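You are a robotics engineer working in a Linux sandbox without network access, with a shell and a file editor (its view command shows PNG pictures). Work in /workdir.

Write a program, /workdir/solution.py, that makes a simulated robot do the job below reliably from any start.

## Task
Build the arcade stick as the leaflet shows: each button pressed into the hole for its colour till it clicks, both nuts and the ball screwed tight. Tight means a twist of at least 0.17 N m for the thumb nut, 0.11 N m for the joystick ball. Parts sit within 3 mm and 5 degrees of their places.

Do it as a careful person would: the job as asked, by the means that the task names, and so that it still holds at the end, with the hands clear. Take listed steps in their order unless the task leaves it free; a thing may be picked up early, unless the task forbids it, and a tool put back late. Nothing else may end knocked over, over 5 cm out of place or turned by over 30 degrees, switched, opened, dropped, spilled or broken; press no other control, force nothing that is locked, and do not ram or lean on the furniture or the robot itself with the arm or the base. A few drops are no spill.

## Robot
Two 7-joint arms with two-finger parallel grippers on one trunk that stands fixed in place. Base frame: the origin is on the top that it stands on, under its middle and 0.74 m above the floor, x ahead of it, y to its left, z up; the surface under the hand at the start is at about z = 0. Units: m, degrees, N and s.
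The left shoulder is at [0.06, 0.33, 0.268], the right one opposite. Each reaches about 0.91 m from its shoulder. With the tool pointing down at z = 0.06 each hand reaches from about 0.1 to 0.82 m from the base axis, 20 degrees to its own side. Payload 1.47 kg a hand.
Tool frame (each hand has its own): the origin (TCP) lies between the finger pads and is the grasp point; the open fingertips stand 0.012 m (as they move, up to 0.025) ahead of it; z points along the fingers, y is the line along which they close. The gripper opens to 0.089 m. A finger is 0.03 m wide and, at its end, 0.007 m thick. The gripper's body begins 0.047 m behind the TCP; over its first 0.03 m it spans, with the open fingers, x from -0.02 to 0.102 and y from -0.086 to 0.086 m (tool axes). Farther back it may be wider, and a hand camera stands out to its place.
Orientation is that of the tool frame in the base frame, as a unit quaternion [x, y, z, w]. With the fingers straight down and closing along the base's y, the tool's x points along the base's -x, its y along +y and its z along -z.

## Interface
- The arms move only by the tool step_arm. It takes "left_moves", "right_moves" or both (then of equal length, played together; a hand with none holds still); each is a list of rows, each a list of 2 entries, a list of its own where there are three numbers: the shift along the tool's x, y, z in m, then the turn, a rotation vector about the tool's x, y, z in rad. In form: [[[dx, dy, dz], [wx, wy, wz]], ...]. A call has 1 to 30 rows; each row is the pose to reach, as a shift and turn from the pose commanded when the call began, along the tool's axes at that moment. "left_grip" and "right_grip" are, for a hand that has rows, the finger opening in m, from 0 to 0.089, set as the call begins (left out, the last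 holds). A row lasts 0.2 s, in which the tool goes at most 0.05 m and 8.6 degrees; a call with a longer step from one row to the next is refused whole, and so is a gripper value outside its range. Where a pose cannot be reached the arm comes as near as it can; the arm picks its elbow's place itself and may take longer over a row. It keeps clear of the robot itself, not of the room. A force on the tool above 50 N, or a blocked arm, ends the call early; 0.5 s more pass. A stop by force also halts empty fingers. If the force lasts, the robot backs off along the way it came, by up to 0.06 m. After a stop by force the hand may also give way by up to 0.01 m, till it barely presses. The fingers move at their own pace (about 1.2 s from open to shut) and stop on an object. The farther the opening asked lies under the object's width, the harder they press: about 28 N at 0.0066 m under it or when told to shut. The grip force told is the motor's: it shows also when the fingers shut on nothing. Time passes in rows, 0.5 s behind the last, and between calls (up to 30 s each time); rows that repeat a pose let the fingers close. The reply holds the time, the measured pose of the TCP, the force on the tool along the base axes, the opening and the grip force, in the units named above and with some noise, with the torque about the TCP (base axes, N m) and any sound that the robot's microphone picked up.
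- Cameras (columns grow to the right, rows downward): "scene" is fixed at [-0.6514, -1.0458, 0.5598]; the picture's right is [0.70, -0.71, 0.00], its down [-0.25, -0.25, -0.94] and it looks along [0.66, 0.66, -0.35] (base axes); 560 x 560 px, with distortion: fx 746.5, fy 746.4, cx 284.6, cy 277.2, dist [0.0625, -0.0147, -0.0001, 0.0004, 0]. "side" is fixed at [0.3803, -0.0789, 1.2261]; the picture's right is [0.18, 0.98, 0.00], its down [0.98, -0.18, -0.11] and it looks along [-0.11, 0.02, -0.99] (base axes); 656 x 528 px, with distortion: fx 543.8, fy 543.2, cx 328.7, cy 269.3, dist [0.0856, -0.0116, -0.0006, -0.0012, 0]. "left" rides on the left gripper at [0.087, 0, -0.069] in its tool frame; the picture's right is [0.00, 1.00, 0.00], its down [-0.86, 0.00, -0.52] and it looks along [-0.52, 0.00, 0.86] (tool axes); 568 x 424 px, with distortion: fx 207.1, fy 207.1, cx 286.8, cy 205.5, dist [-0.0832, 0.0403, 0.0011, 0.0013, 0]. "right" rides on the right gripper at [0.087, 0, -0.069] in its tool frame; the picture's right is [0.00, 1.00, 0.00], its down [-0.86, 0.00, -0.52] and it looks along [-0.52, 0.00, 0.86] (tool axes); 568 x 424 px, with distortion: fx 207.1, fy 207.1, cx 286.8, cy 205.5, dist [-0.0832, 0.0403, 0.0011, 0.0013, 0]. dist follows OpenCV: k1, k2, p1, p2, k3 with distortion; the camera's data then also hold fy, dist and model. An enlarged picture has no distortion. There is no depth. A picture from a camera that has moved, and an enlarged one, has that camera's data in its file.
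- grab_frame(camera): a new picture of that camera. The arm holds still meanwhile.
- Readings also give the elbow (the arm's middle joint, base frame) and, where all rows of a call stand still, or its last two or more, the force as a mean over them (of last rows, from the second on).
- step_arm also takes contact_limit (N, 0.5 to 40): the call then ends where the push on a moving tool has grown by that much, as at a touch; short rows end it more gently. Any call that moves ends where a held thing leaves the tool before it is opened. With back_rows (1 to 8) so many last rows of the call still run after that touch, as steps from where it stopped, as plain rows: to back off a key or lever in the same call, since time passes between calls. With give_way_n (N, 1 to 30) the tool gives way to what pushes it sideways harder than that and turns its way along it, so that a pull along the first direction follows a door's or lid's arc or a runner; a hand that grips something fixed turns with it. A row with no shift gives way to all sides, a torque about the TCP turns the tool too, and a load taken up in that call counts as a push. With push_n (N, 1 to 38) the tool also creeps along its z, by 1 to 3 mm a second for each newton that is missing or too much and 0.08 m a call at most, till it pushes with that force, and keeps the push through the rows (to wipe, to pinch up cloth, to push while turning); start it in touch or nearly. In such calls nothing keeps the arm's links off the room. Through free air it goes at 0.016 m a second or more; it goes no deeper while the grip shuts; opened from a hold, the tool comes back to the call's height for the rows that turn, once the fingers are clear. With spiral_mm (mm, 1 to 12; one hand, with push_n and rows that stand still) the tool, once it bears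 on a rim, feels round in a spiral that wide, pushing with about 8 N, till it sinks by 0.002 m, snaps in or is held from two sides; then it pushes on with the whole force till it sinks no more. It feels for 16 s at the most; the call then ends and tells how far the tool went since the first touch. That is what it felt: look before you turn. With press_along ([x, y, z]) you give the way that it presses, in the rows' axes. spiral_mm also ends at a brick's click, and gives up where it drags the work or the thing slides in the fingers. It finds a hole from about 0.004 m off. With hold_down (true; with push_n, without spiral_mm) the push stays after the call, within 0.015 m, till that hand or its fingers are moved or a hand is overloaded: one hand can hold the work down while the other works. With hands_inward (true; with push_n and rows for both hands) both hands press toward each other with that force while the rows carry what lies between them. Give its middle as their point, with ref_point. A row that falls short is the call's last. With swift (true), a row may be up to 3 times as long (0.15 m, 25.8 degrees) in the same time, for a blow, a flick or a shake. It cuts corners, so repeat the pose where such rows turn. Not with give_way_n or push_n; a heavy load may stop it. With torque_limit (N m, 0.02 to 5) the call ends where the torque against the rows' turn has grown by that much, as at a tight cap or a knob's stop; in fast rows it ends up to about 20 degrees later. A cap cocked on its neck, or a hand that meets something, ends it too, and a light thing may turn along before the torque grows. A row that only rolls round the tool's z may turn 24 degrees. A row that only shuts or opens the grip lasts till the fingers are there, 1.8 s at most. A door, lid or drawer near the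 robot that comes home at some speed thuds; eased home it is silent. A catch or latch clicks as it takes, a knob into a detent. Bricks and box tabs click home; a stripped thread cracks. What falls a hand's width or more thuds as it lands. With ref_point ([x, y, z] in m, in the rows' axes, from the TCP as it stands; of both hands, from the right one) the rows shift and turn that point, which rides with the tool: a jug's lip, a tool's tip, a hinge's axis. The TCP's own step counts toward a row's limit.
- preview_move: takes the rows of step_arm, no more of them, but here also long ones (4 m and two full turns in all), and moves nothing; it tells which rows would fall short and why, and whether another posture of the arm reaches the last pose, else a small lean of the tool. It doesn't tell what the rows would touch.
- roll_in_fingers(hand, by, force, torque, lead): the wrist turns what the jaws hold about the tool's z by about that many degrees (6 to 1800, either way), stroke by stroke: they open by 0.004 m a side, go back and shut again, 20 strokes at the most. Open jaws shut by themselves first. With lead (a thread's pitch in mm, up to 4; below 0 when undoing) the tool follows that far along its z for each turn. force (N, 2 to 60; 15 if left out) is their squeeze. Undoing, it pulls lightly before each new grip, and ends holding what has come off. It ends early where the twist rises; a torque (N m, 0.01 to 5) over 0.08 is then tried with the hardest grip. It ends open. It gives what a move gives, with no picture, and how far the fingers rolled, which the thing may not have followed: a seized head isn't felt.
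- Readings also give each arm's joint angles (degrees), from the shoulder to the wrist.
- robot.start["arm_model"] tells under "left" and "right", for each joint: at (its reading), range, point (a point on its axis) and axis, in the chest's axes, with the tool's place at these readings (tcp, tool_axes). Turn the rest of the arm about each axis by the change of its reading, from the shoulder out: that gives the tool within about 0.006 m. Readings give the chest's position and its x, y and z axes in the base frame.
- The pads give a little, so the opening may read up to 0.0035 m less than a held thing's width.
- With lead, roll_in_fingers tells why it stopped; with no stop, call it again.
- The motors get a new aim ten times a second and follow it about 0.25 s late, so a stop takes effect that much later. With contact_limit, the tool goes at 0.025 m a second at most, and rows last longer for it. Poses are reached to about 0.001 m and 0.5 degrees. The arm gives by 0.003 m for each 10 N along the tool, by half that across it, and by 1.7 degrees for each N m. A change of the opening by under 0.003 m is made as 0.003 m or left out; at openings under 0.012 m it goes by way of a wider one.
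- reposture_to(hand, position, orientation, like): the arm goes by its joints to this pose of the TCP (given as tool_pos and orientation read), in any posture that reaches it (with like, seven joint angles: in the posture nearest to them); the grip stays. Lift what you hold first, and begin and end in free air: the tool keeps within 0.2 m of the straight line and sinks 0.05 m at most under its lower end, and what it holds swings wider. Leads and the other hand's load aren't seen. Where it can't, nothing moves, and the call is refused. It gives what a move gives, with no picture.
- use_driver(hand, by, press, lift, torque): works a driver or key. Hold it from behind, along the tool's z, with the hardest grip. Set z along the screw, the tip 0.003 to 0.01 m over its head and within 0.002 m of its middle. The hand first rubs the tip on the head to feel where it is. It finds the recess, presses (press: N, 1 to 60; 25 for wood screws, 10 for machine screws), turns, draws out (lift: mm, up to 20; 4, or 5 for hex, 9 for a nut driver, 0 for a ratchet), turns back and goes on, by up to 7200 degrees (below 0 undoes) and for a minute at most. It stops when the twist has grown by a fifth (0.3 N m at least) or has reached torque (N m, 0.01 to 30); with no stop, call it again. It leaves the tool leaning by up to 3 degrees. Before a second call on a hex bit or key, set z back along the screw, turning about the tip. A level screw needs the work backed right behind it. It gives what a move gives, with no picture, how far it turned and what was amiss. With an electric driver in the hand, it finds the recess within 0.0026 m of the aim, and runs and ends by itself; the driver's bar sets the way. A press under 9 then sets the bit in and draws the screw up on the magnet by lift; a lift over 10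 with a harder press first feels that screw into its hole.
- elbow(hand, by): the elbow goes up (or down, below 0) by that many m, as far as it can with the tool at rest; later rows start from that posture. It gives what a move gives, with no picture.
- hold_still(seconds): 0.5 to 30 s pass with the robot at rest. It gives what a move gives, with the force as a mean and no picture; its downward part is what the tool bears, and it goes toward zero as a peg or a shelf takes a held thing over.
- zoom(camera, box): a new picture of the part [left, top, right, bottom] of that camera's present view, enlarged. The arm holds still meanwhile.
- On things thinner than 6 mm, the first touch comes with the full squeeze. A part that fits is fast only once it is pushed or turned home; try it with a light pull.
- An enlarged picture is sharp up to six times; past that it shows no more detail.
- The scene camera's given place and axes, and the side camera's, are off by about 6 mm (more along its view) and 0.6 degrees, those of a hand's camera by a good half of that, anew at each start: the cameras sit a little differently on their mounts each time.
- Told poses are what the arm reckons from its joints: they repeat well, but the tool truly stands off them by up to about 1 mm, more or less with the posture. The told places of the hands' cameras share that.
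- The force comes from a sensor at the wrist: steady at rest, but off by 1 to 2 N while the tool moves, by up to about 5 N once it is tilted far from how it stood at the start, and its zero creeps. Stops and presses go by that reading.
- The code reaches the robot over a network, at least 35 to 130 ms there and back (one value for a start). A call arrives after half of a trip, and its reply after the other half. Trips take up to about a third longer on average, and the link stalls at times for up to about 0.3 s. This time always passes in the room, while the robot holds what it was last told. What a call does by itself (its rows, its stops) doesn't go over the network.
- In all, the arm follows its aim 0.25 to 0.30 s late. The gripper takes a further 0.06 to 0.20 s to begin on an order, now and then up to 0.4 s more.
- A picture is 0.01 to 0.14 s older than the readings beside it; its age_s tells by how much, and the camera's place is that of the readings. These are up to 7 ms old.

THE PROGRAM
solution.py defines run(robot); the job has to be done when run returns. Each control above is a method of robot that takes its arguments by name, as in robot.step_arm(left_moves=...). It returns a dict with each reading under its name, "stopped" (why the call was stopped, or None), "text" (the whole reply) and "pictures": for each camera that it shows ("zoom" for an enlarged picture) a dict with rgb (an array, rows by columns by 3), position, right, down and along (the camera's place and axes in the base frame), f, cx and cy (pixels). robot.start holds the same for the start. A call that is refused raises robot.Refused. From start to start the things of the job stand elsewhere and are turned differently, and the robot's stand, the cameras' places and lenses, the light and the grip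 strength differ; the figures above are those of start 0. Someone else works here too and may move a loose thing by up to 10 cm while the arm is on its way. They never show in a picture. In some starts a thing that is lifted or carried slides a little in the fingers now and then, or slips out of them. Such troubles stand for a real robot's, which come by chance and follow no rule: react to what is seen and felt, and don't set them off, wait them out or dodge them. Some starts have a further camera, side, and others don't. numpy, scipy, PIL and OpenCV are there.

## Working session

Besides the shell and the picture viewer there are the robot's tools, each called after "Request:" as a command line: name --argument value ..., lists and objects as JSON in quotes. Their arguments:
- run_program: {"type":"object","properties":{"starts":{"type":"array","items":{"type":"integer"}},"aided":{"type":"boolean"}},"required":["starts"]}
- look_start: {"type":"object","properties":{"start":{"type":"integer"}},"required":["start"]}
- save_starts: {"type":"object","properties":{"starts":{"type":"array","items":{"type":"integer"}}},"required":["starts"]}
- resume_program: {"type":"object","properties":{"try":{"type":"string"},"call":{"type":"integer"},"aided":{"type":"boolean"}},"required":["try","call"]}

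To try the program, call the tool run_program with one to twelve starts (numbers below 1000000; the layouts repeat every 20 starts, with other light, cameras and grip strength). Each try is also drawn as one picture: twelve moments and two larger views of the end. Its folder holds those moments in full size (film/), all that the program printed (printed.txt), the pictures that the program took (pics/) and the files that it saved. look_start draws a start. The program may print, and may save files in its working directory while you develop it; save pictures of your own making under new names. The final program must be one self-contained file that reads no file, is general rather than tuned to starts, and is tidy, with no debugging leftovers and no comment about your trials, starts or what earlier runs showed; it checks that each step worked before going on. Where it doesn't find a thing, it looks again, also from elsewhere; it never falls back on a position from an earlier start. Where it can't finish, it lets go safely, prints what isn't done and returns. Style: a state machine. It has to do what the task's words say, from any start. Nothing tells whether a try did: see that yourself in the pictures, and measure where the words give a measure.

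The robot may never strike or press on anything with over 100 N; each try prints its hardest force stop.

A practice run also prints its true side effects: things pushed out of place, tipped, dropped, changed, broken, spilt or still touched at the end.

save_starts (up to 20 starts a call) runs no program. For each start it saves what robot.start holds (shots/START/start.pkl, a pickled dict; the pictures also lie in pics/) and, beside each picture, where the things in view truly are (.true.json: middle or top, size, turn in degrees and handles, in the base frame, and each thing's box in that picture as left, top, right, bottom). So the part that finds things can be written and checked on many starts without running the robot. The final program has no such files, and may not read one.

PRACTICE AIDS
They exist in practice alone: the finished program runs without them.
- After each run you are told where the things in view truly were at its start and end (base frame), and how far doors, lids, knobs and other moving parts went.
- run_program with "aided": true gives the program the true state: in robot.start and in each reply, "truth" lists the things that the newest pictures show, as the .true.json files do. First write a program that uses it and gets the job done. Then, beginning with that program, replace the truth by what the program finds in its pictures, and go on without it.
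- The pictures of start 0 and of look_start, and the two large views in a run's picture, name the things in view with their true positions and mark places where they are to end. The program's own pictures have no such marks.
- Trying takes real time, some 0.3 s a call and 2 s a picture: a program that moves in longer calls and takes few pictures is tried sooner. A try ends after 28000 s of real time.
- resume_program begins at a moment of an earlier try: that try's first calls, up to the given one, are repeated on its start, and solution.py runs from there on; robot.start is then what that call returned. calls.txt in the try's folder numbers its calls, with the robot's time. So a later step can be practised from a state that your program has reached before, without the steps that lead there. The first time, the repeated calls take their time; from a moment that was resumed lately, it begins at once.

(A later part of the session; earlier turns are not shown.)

View /workdir/my/a.png

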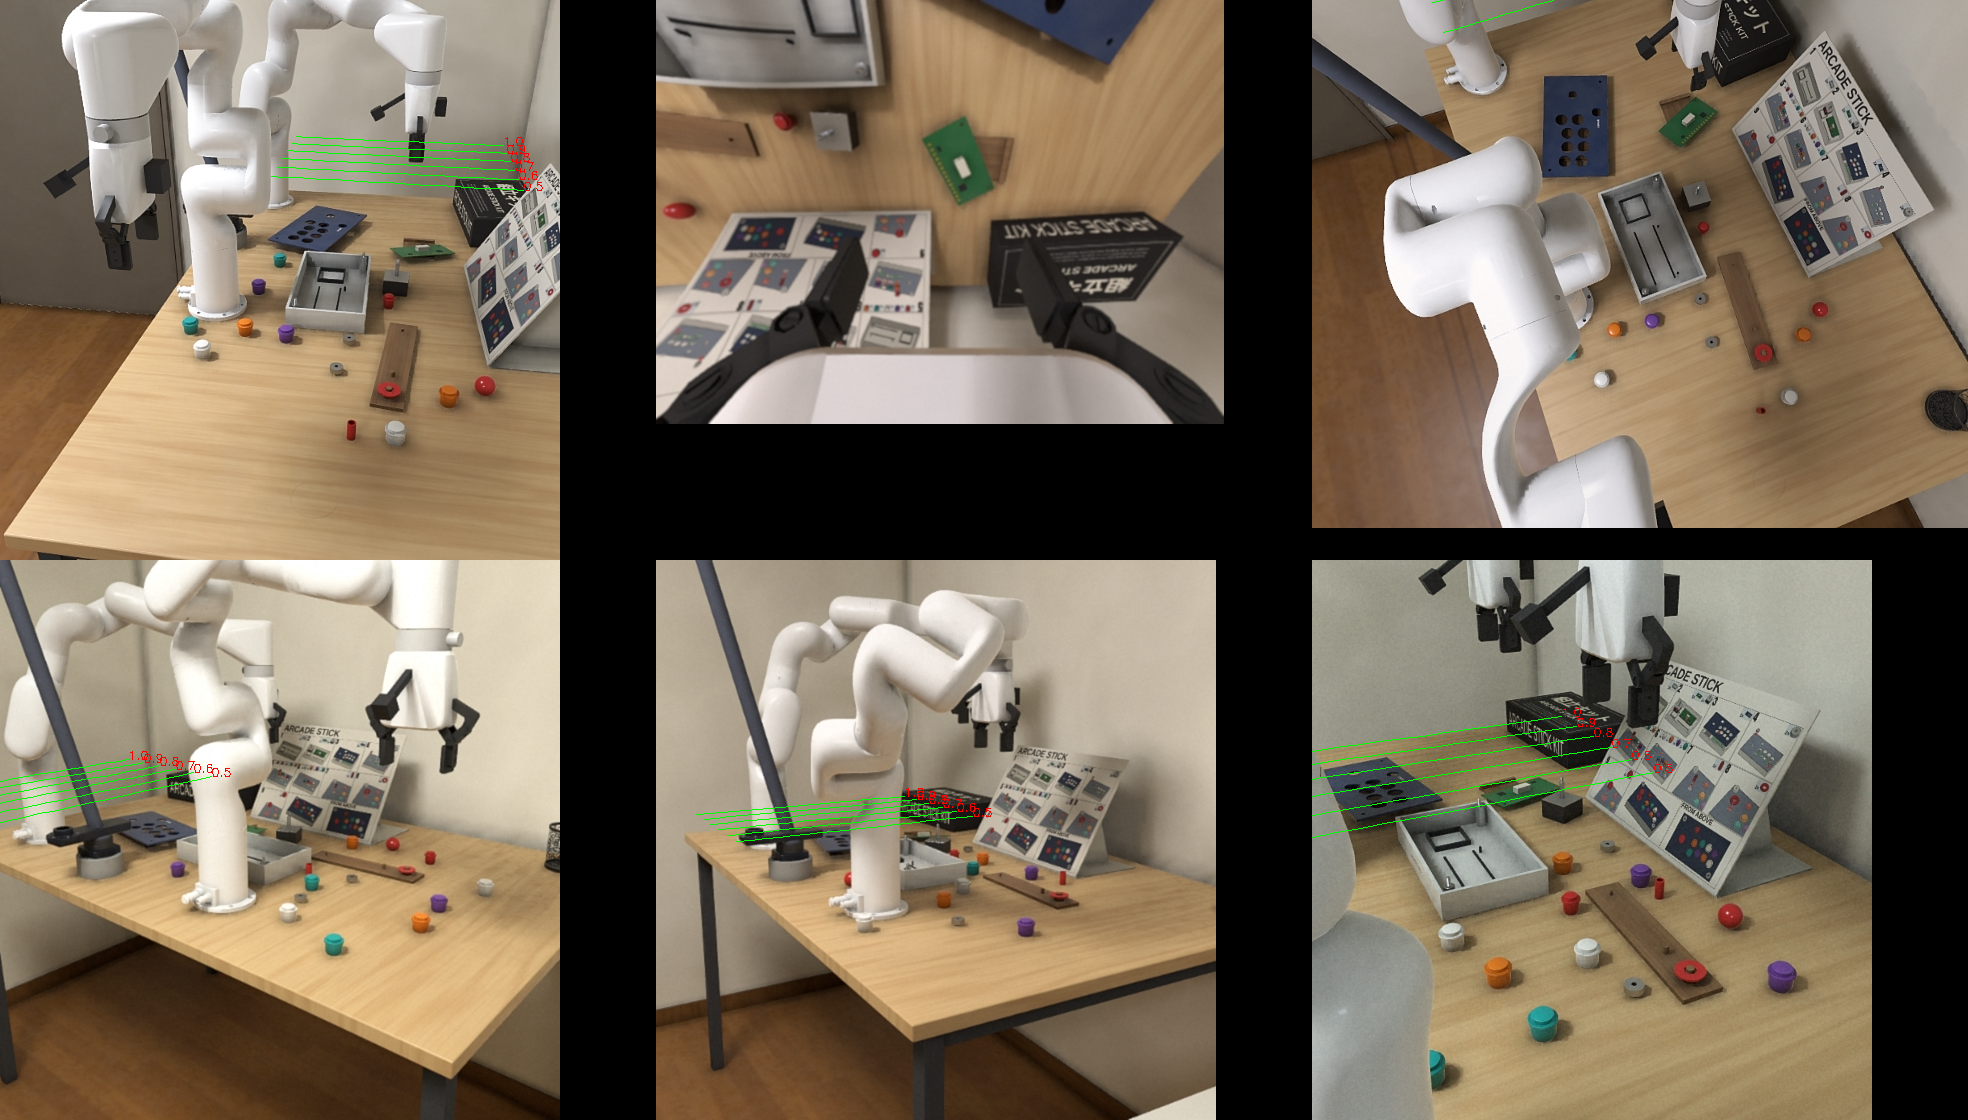

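```bash
cd /workdir && ls && cat src/s1_geom.py
```

```text
base.py
cam.py
dev_head.py
exp.py
m1.py
m2.py
measure.py
mkexp.sh
mont.py
my
pics
runs
shots
solution.py
src
start0
"""Builds the arcade stick that the leaflet shows, with two arms and their hand cameras."""
from dataclasses import dataclass, field

import cv2
import numpy as np
from scipy.optimize import least_squares
from scipy.spatial.transform import Rotation

MM = 0.001
UP = np.array([0.0, 0.0, 1.0])


# ---------------------------------------------------------------- geometry

def rotation(vector):
    return cv2.Rodrigues(np.array(vector, float))[0]


def rotation_vector(matrix):
    return Rotation.from_matrix(matrix).as_rotvec()


def about_z(degrees):
    return rotation([0, 0, np.radians(degrees)])


def wrap(degrees, period=360.0):
    return (degrees + period / 2) % period - period / 2


def heading(vector):
    return np.degrees(np.arctan2(vector[1], vector[0]))


def unit(vector):
    return vector / np.maximum(np.linalg.norm(vector, axis=-1, keepdims=True), 1e-12)


def gap(a, b):
    """Distance between two points as seen from above."""
    return float(np.hypot(a[0] - b[0], a[1] - b[1]))


class Pose:
    """A place p and a rotation R; pose @ pose composes, pose(points) maps points."""

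    def __init__(self, p=(0, 0, 0), R=None):
        self.p = np.array(p, float)
        self.R = np.eye(3) if R is None else np.array(R, float)

    def __matmul__(self, other):
        return Pose(self(other.p), self.R @ other.R)

    def __call__(self, points):
        return np.asarray(points, float) @ self.R.T + self.p

    def inverse(self):
        return Pose(-self.R.T @ self.p, self.R.T)

    def nudged(self, twist):
        """Shifted and turned along its own axes."""
        return self @ Pose(twist[:3], rotation(twist[3:]))

    def shifted(self, shift):
        return Pose(self.p + shift, self.R)

    def raised(self, height):
        return self.shifted(UP * height)

    @property
    def yaw(self):
        return heading(self.R[:, 0])

    @property
    def tilt(self):
        return np.degrees(np.arccos(np.clip(self.R[2, 2], -1, 1)))


def flat(x, y, z=0.0, yaw=0.0):
    return Pose([x, y, z], about_z(yaw))


# ---------------------------------------------------------------- solids and their outlines

@dataclass
class Edges:
    """Points on the outline of a model, with tangents and directions that lead out of it."""
    points: np.ndarray
    tangents: np.ndarray
    outward: np.ndarray
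    contrast: object = None
    valid: np.ndarray = None

    def where(self, keep):
        self.valid = keep if self.valid is None else self.valid & keep
        return self

    def shown_by(self, contrast):
        self.contrast = contrast
        return self


class Prism:
    """An upright solid, or hole, between the heights z0 and z1."""
    z0 = z1 = 0.0

    def rim(self):
        raise NotImplementedError

    def span(self, start, direction):
        raise NotImplementedError

    def hit(self, start, direction, near=-np.inf, far=np.inf):
        """Whether the lines start + t * direction meet it for t between near and far."""
        direction = np.where(np.abs(direction) < 1e-9, 1e-9, direction)
        a, b = (self.z0 - start[..., 2]) / direction[..., 2], (self.z1 - start[..., 2]) / direction[..., 2]
        enter, leave = self.span(start, direction)
        enter = np.maximum(np.maximum(enter, np.minimum(a, b)), near)
        return enter < np.minimum(np.minimum(leave, np.maximum(a, b)), far)

    def ring(self, z, hole=False):
        xy, normal = self.rim()
        points = np.column_stack([xy, np.broadcast_to(z, len(xy))])
        outward = np.column_stack([normal, np.zeros(len(xy))]) * (-1 if hole else 1)
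        return Edges(points, np.cross(UP, outward), outward)

    def outline(self, eye, hole=False):
        """Its silhouette from an eye above: the foot of walls that face the eye, else their top."""
        xy, normal = self.rim()
        facing = np.sum(normal * (eye[:2] - xy), axis=1) * (-1 if hole else 1) > 0
        edges = self.ring(np.where(facing, self.z0, self.z1), hole)
        if hole:
            ray = eye - edges.points
            for z in (self.z0, self.z1):
                crossing = edges.points + ray * ((z - edges.points[:, 2]) / ray[:, 2])[:, None]
                edges.where(self.covers(crossing, 0.01 * MM))
        return edges


class Box(Prism):
    def __init__(self, x, y, length, width, z0, z1, count=12):
        self.centre, self.half = np.array([x, y]), np.array([length, width]) / 2
        self.z0, self.z1, self.count = z0, z1, count

    def covers(self, points, margin=0.0):
        return np.all(np.abs(points[..., :2] - self.centre) < self.half + margin, axis=-1)

    def rim(self):
        counts = self.count if isinstance(self.count, tuple) else (self.count, self.count)
        xy, normal = [], []
        for side in np.array([[0, 1], [0, -1], [1, 0], [-1, 0]], float):
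            n = counts[0 if side[0] == 0 else 1]
            along = ((np.arange(n) + 0.5) / n * 2 - 1) * 0.94
            xy.append(self.centre + (side + np.outer(along, side[::-1])) * self.half)
            normal.append(np.tile(side, (n, 1)))
        return np.concatenate(xy), np.concatenate(normal)

    def span(self, start, direction):
        a = (self.centre - self.half - start[..., :2]) / direction[..., :2]
        b = (self.centre + self.half - start[..., :2]) / direction[..., :2]
        return np.minimum(a, b).max(axis=-1), np.maximum(a, b).min(axis=-1)


class Cylinder(Prism):
    def __init__(self, x, y, diameter, z0, z1, count=32):
        self.centre, self.radius = np.array([x, y]), diameter / 2
        self.z0, self.z1, self.count = z0, z1, count

    def covers(self, points, margin=0.0):
        return np.linalg.norm(points[..., :2] - self.centre, axis=-1) < self.radius + margin

    def rim(self):
        angle = (np.arange(self.count) + 0.5) * 2 * np.pi / self.count
        normal = np.column_stack([np.cos(angle), np.sin(angle)])
        return self.centre + self.radius * normal, normal

    def span(self, start, direction):
        offset, d = start[..., :2] - self.centre, direction[..., :2]
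        a = np.sum(d * d, axis=-1)
        middle = -np.sum(offset * d, axis=-1) / a
        square = middle ** 2 - (np.sum(offset * offset, axis=-1) - self.radius ** 2) / a
        half = np.sqrt(np.abs(square)) * np.sign(square)
        return middle - half, middle + half

    def flanks(self, eye, count=8):
        """The two straight sides of its silhouette."""
        to_eye = eye[:2] - self.centre
        distance = np.linalg.norm(to_eye)
        angle = np.arctan2(to_eye[1], to_eye[0]) + np.repeat([1, -1], count) * np.arccos(min(1, self.radius / distance))
        outward = np.column_stack([np.cos(angle), np.sin(angle), np.zeros(2 * count)])
        z = np.tile(self.z0 + (self.z1 - self.z0) * (np.arange(count) + 0.5) / count, 2)
        points = np.column_stack([self.centre + self.radius * outward[:, :2], z])
        return Edges(points, np.tile(UP, (2 * count, 1)), outward).where(np.full(2 * count, distance > 1.2 * self.radius))


def hidden(points, eye, solids):
    result = np.zeros(points.shape[:-1], bool)
    for solid in solids:
        result |= solid.hit(points, eye - points, 1e-3, 1.0)
    return result


def silhouette(solids, eye, contrast):
    """The joint outline of upright solids."""
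    groups = []
    for solid in solids:
        groups.append(solid.outline(eye))
        if isinstance(solid, Cylinder):
            groups.append(solid.flanks(eye, max(2, min(10, int((solid.z1 - solid.z0) / (2 * MM))))))
        for edges in groups[-2 if isinstance(solid, Cylinder) else -1:]:
            for other in solids:
                if other is not solid:
                    for lead in (0.0, 0.5 * MM):
                        beside = edges.points + edges.outward * lead
                        edges.where(~other.hit(beside, eye - beside))
    return [edges.shown_by(contrast) for edges in groups]


# ---------------------------------------------------------------- the gripper and its camera

OPEN = 0.089
FINGER_WIDTH = 32 * MM
FINGER_THICKNESS = 7 * MM
CAMERA_IN_TOOL = Pose([0.087, 0, -0.069], np.array([[0, 1, 0], [-0.8565, 0, -0.5161], [-0.5161, 0, 0.8565]]).T)


def fingertips(opening):
    """How far the fingertips stand ahead of the TCP: they swing on links 55 mm long."""
    return np.sqrt(0.055 ** 2 - (opening / 2 - 0.009) ** 2) - 0.030


def gripper_solids(opening):
    """What may hide things from the hand's own camera, in the tool frame."""
    tip = fingertips(opening)
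    solids = [Box(0, 0, 0.078, 0.112, -0.2, -0.041)]
    for side in (1, -1):
        solids.append(Box(0, side * (opening / 2 + 4 * MM), FINGER_WIDTH + 3 * MM, 10 * MM, -0.05, tip + 1.2 * MM))
        solids.append(Box(0, side * (opening / 2 + 9 * MM), 20 * MM, 14 * MM, -0.05, tip - 5 * MM))
        solids.append(Box(0, side * (opening / 2 + 22 * MM), 30 * MM, 48 * MM, -0.08, tip - 35 * MM))
    return solids


class View:
    """One picture of a hand camera. mount is the camera's measured offset from its told pose."""

    def __init__(self, picture, opening, mount=np.zeros(6), gains=np.ones(3)):
        self.raw = np.asarray(picture["rgb"], np.float32)
        self.rgb = self.raw * np.float32(gains)
        self.size = np.array(self.raw.shape[1::-1])
        axes = np.array([picture["right"], picture["down"], picture["along"]], float).T
        self.told = Pose(picture["position"], Rotation.from_matrix(axes).as_matrix())
        self.pose = self.told.nudged(mount)
        self.tool = self.told @ CAMERA_IN_TOOL.inverse()
        self.focal = np.array([picture["f"], picture.get("fy", picture["f"])], float)
        self.centre = np.array([picture["cx"], picture["cy"]], float)
        self.dist = np.array(picture.get("dist", np.zeros(5)), float)
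        self.opening = opening

    def pixels(self, local):
        """Pixels of points that are given in the camera's frame."""
        depth = np.maximum(local[..., 2], 1e-4)
        x, y = local[..., 0] / depth, local[..., 1] / depth
        if self.dist.any():
            k1, k2, p1, p2, k3 = self.dist
            r2 = np.minimum(x * x + y * y, 6.0)
            k = 1 + r2 * (k1 + r2 * (k2 + r2 * k3))
            x, y = (x * k + 2 * p1 * x * y + p2 * (r2 + 2 * x * x), y * k + p1 * (r2 + 2 * y * y) + 2 * p2 * x * y)
        return np.stack([x, y], axis=-1) * self.focal + self.centre

    def project(self, points):
        return self.pixels(self.pose.inverse()(points))

    def on_plane(self, pixels, z):
        """Where the rays through these pixels meet the level plane at height z."""
        pixels = np.asarray(pixels, float)
        xy = (pixels.reshape(-1, 1, 2) - self.centre) / self.focal
        if self.dist.any():
            xy = cv2.undistortPoints(xy, np.eye(3), self.dist)
        rays = np.column_stack([xy[:, 0], np.ones(len(xy))]) @ self.pose.R.T
        points = self.pose.p + rays * ((z - self.pose.p[2]) / np.minimum(rays[:, 2], -1e-3))[:, None]
        return points.reshape(pixels.shape[:-1] + (3,))

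    def sees(self, points, margin=2.0):
        """Whether points lie within the picture and clear of the gripper."""
        pixels = self.project(points)
        inside = np.all((pixels > margin) & (pixels < self.size - 1 - margin), axis=-1)
        to_tool = self.tool.inverse()
        return inside & ~hidden(to_tool(points), to_tool(self.pose.p), gripper_solids(self.opening))

    def colours(self, pixels):
        pixels = np.asarray(pixels, np.float32)
        grid = pixels.reshape(len(pixels), -1, 2)
        found = cv2.remap(self.rgb, grid[..., 0], grid[..., 1], cv2.INTER_LINEAR, borderMode=cv2.BORDER_REPLICATE)
        return found.reshape(pixels.shape[:-1] + (3,))


# ---------------------------------------------------------------- fitting a model to pictures

@dataclass
class Match:
    """Model points of one view and the picture edges that they belong to."""
    view: View
    points: np.ndarray
    pixels: np.ndarray
    normals: np.ndarray
    scale: np.ndarray
    found: np.ndarray
    index: np.ndarray

    def errors(self, camera_from_model):
        now = self.view.pixels(camera_from_model(self.points))
        return np.sum((now - self.pixels) * self.normals, axis=1)


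def match_edges(view, pose, groups, reach, blockers=()):
    """Looks across each outline point, up to reach metres either way, for the edge in the picture."""
    parts, first = [], 0
    for edges in groups:
        points = pose(edges.points)
        keep = view.sees(points) & (True if edges.valid is None else edges.valid)
        for frame, solids in blockers:
            into = frame.inverse()
            keep &= ~hidden(into(points), into(view.pose.p), solids)
        index = np.flatnonzero(keep)
        first += len(points)
        if not len(index):
            continue
        points = points[index]
        pixels = view.project(points)
        along = unit(view.project(points + edges.tangents[index] @ pose.R.T * 1e-4) - pixels)
        normals = along[:, ::-1] * [1, -1]
        out = np.sum((view.project(points + edges.outward[index] @ pose.R.T * 1e-4) - pixels) * normals, axis=1)
        normals *= np.where(out < 0, -1, 1)[:, None]
        scale = view.focal[0] / view.pose.inverse()(points)[:, 2]
        half = int(np.clip(reach * np.median(scale), 2, 80))
        steps = np.arange(-half - 4, half + 5.0)
        line = pixels[:, None] + steps[None, :, None] * normals[:, None]
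        profile = sum(view.colours(line + along[:, None] * shift) for shift in (-2, -1, 0, 1, 2)) / 5
        level = edges.contrast(profile)
        drop = (level[:, 2:-6] + level[:, 3:-5] - level[:, 5:-3] - level[:, 6:-2]) / 2
        best = np.argmax(drop * np.exp(-0.5 * (steps[4:-4] / (half + 1)) ** 2), axis=1)
        rows = np.arange(len(best))[:, None]
        around = profile[rows, best[:, None] + np.arange(1, 8)]
        change = around[:, :2].mean(axis=1) - around[:, -2:].mean(axis=1)
        slope = np.maximum(np.einsum("nkc,nc->nk", around[:, :-1] - around[:, 1:], change), 0)
        slope = np.maximum(slope - 0.25 * slope.max(axis=1, keepdims=True), 0) + 1e-6
        offset = steps[4:-4][best] + slope @ np.arange(-2.5, 3) / slope.sum(axis=1)
        found = drop[rows[:, 0], best] > 1.0
        parts.append((edges.points[index], pixels + offset[:, None] * normals, normals, scale, found,
                      index + first - len(edges.points)))
    if not parts:
        return Match(view, np.zeros((0, 3)), np.zeros((0, 2)), np.zeros((0, 2)), np.zeros(0), np.zeros(0, bool),
                     np.zeros(0, int))
    return Match(view, *(np.concatenate(column) for column in zip(*parts)))


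def solve(errors, start, sigma, noise):
    """Robust Gauss-Newton for the parameters whose sigma, the prior's width round zero, is not 0."""
    x, free = np.array(start, float), np.flatnonzero(sigma)
    for _ in range(4):
        e = errors(x)
        jacobian = np.column_stack([(errors(x + np.eye(len(x))[i] * 1e-5) - e) / 1e-5 for i in free])
        weight = 1 / (1 + (e / noise) ** 2) ** 1.5 / noise ** 2
        prior = 1 / sigma[free] ** 2
        normal = jacobian.T @ (jacobian * weight[:, None]) + np.diag(prior)
        x[free] -= np.linalg.solve(normal, jacobian.T @ (weight * e) + prior * x[free])
    return x


def freedom(shift=(10, 10, 0), turn=(0, 0, 10)):
    """How far a pose may be off along and about its own axes, in mm and degrees."""
    return np.concatenate([np.array(shift) * MM, np.radians(turn)])


@dataclass
class Fit:
    pose: Pose
    support: float
    count: int
    mount: np.ndarray = field(default_factory=lambda: np.zeros(6))


def fit_model(model, guess, views, sigma, reach=4 * MM, blockers=(), calibrate=False):
    """Moves the model till its outline lies on the edges in the views; support is the share that does.

    With calibrate, the offset of the camera on its mount is fitted too."""
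    sigma = np.concatenate([sigma, freedom((6, 6, 6), (0.7, 0.7, 0.7)) * calibrate])
    x = np.zeros(12)
    reaches = [reach * 0.6 ** k for k in range(12) if reach * 0.6 ** k > 0.7 * MM] + [0.7 * MM] * 2

    def cameras(x):
        return [view.told.nudged(x[6:]) if calibrate else view.pose for view in views]

    def errors(x, found_only=True):
        pose = guess.nudged(x[:6])
        each = [m.errors(camera.inverse() @ pose) for m, camera in zip(matches, cameras(x))]
        return np.concatenate([e[m.found] if found_only else np.where(m.found, e, np.inf) for e, m in zip(each, matches)])

    for reach in reaches:
        pose = guess.nudged(x[:6])
        for view, camera in zip(views, cameras(x)):
            view.pose = camera
        matches = [match_edges(view, pose, model(pose.inverse()(view.pose.p)), reach, blockers) for view in views]
        if sum(m.found.sum() for m in matches) < 8:
            return Fit(guess, 0.0, 0)
        scale = np.concatenate([m.scale[m.found] for m in matches])
        x = solve(errors, x, sigma, np.maximum(0.4 * reach * scale, 0.7))
    scale = np.concatenate([m.scale for m in matches])
    close = np.abs(errors(x, False)) < np.maximum(0.35 * MM * scale, 1.0)
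    return Fit(guess.nudged(x[:6]), float(close.mean()), int(close.sum()), x[6:])
```

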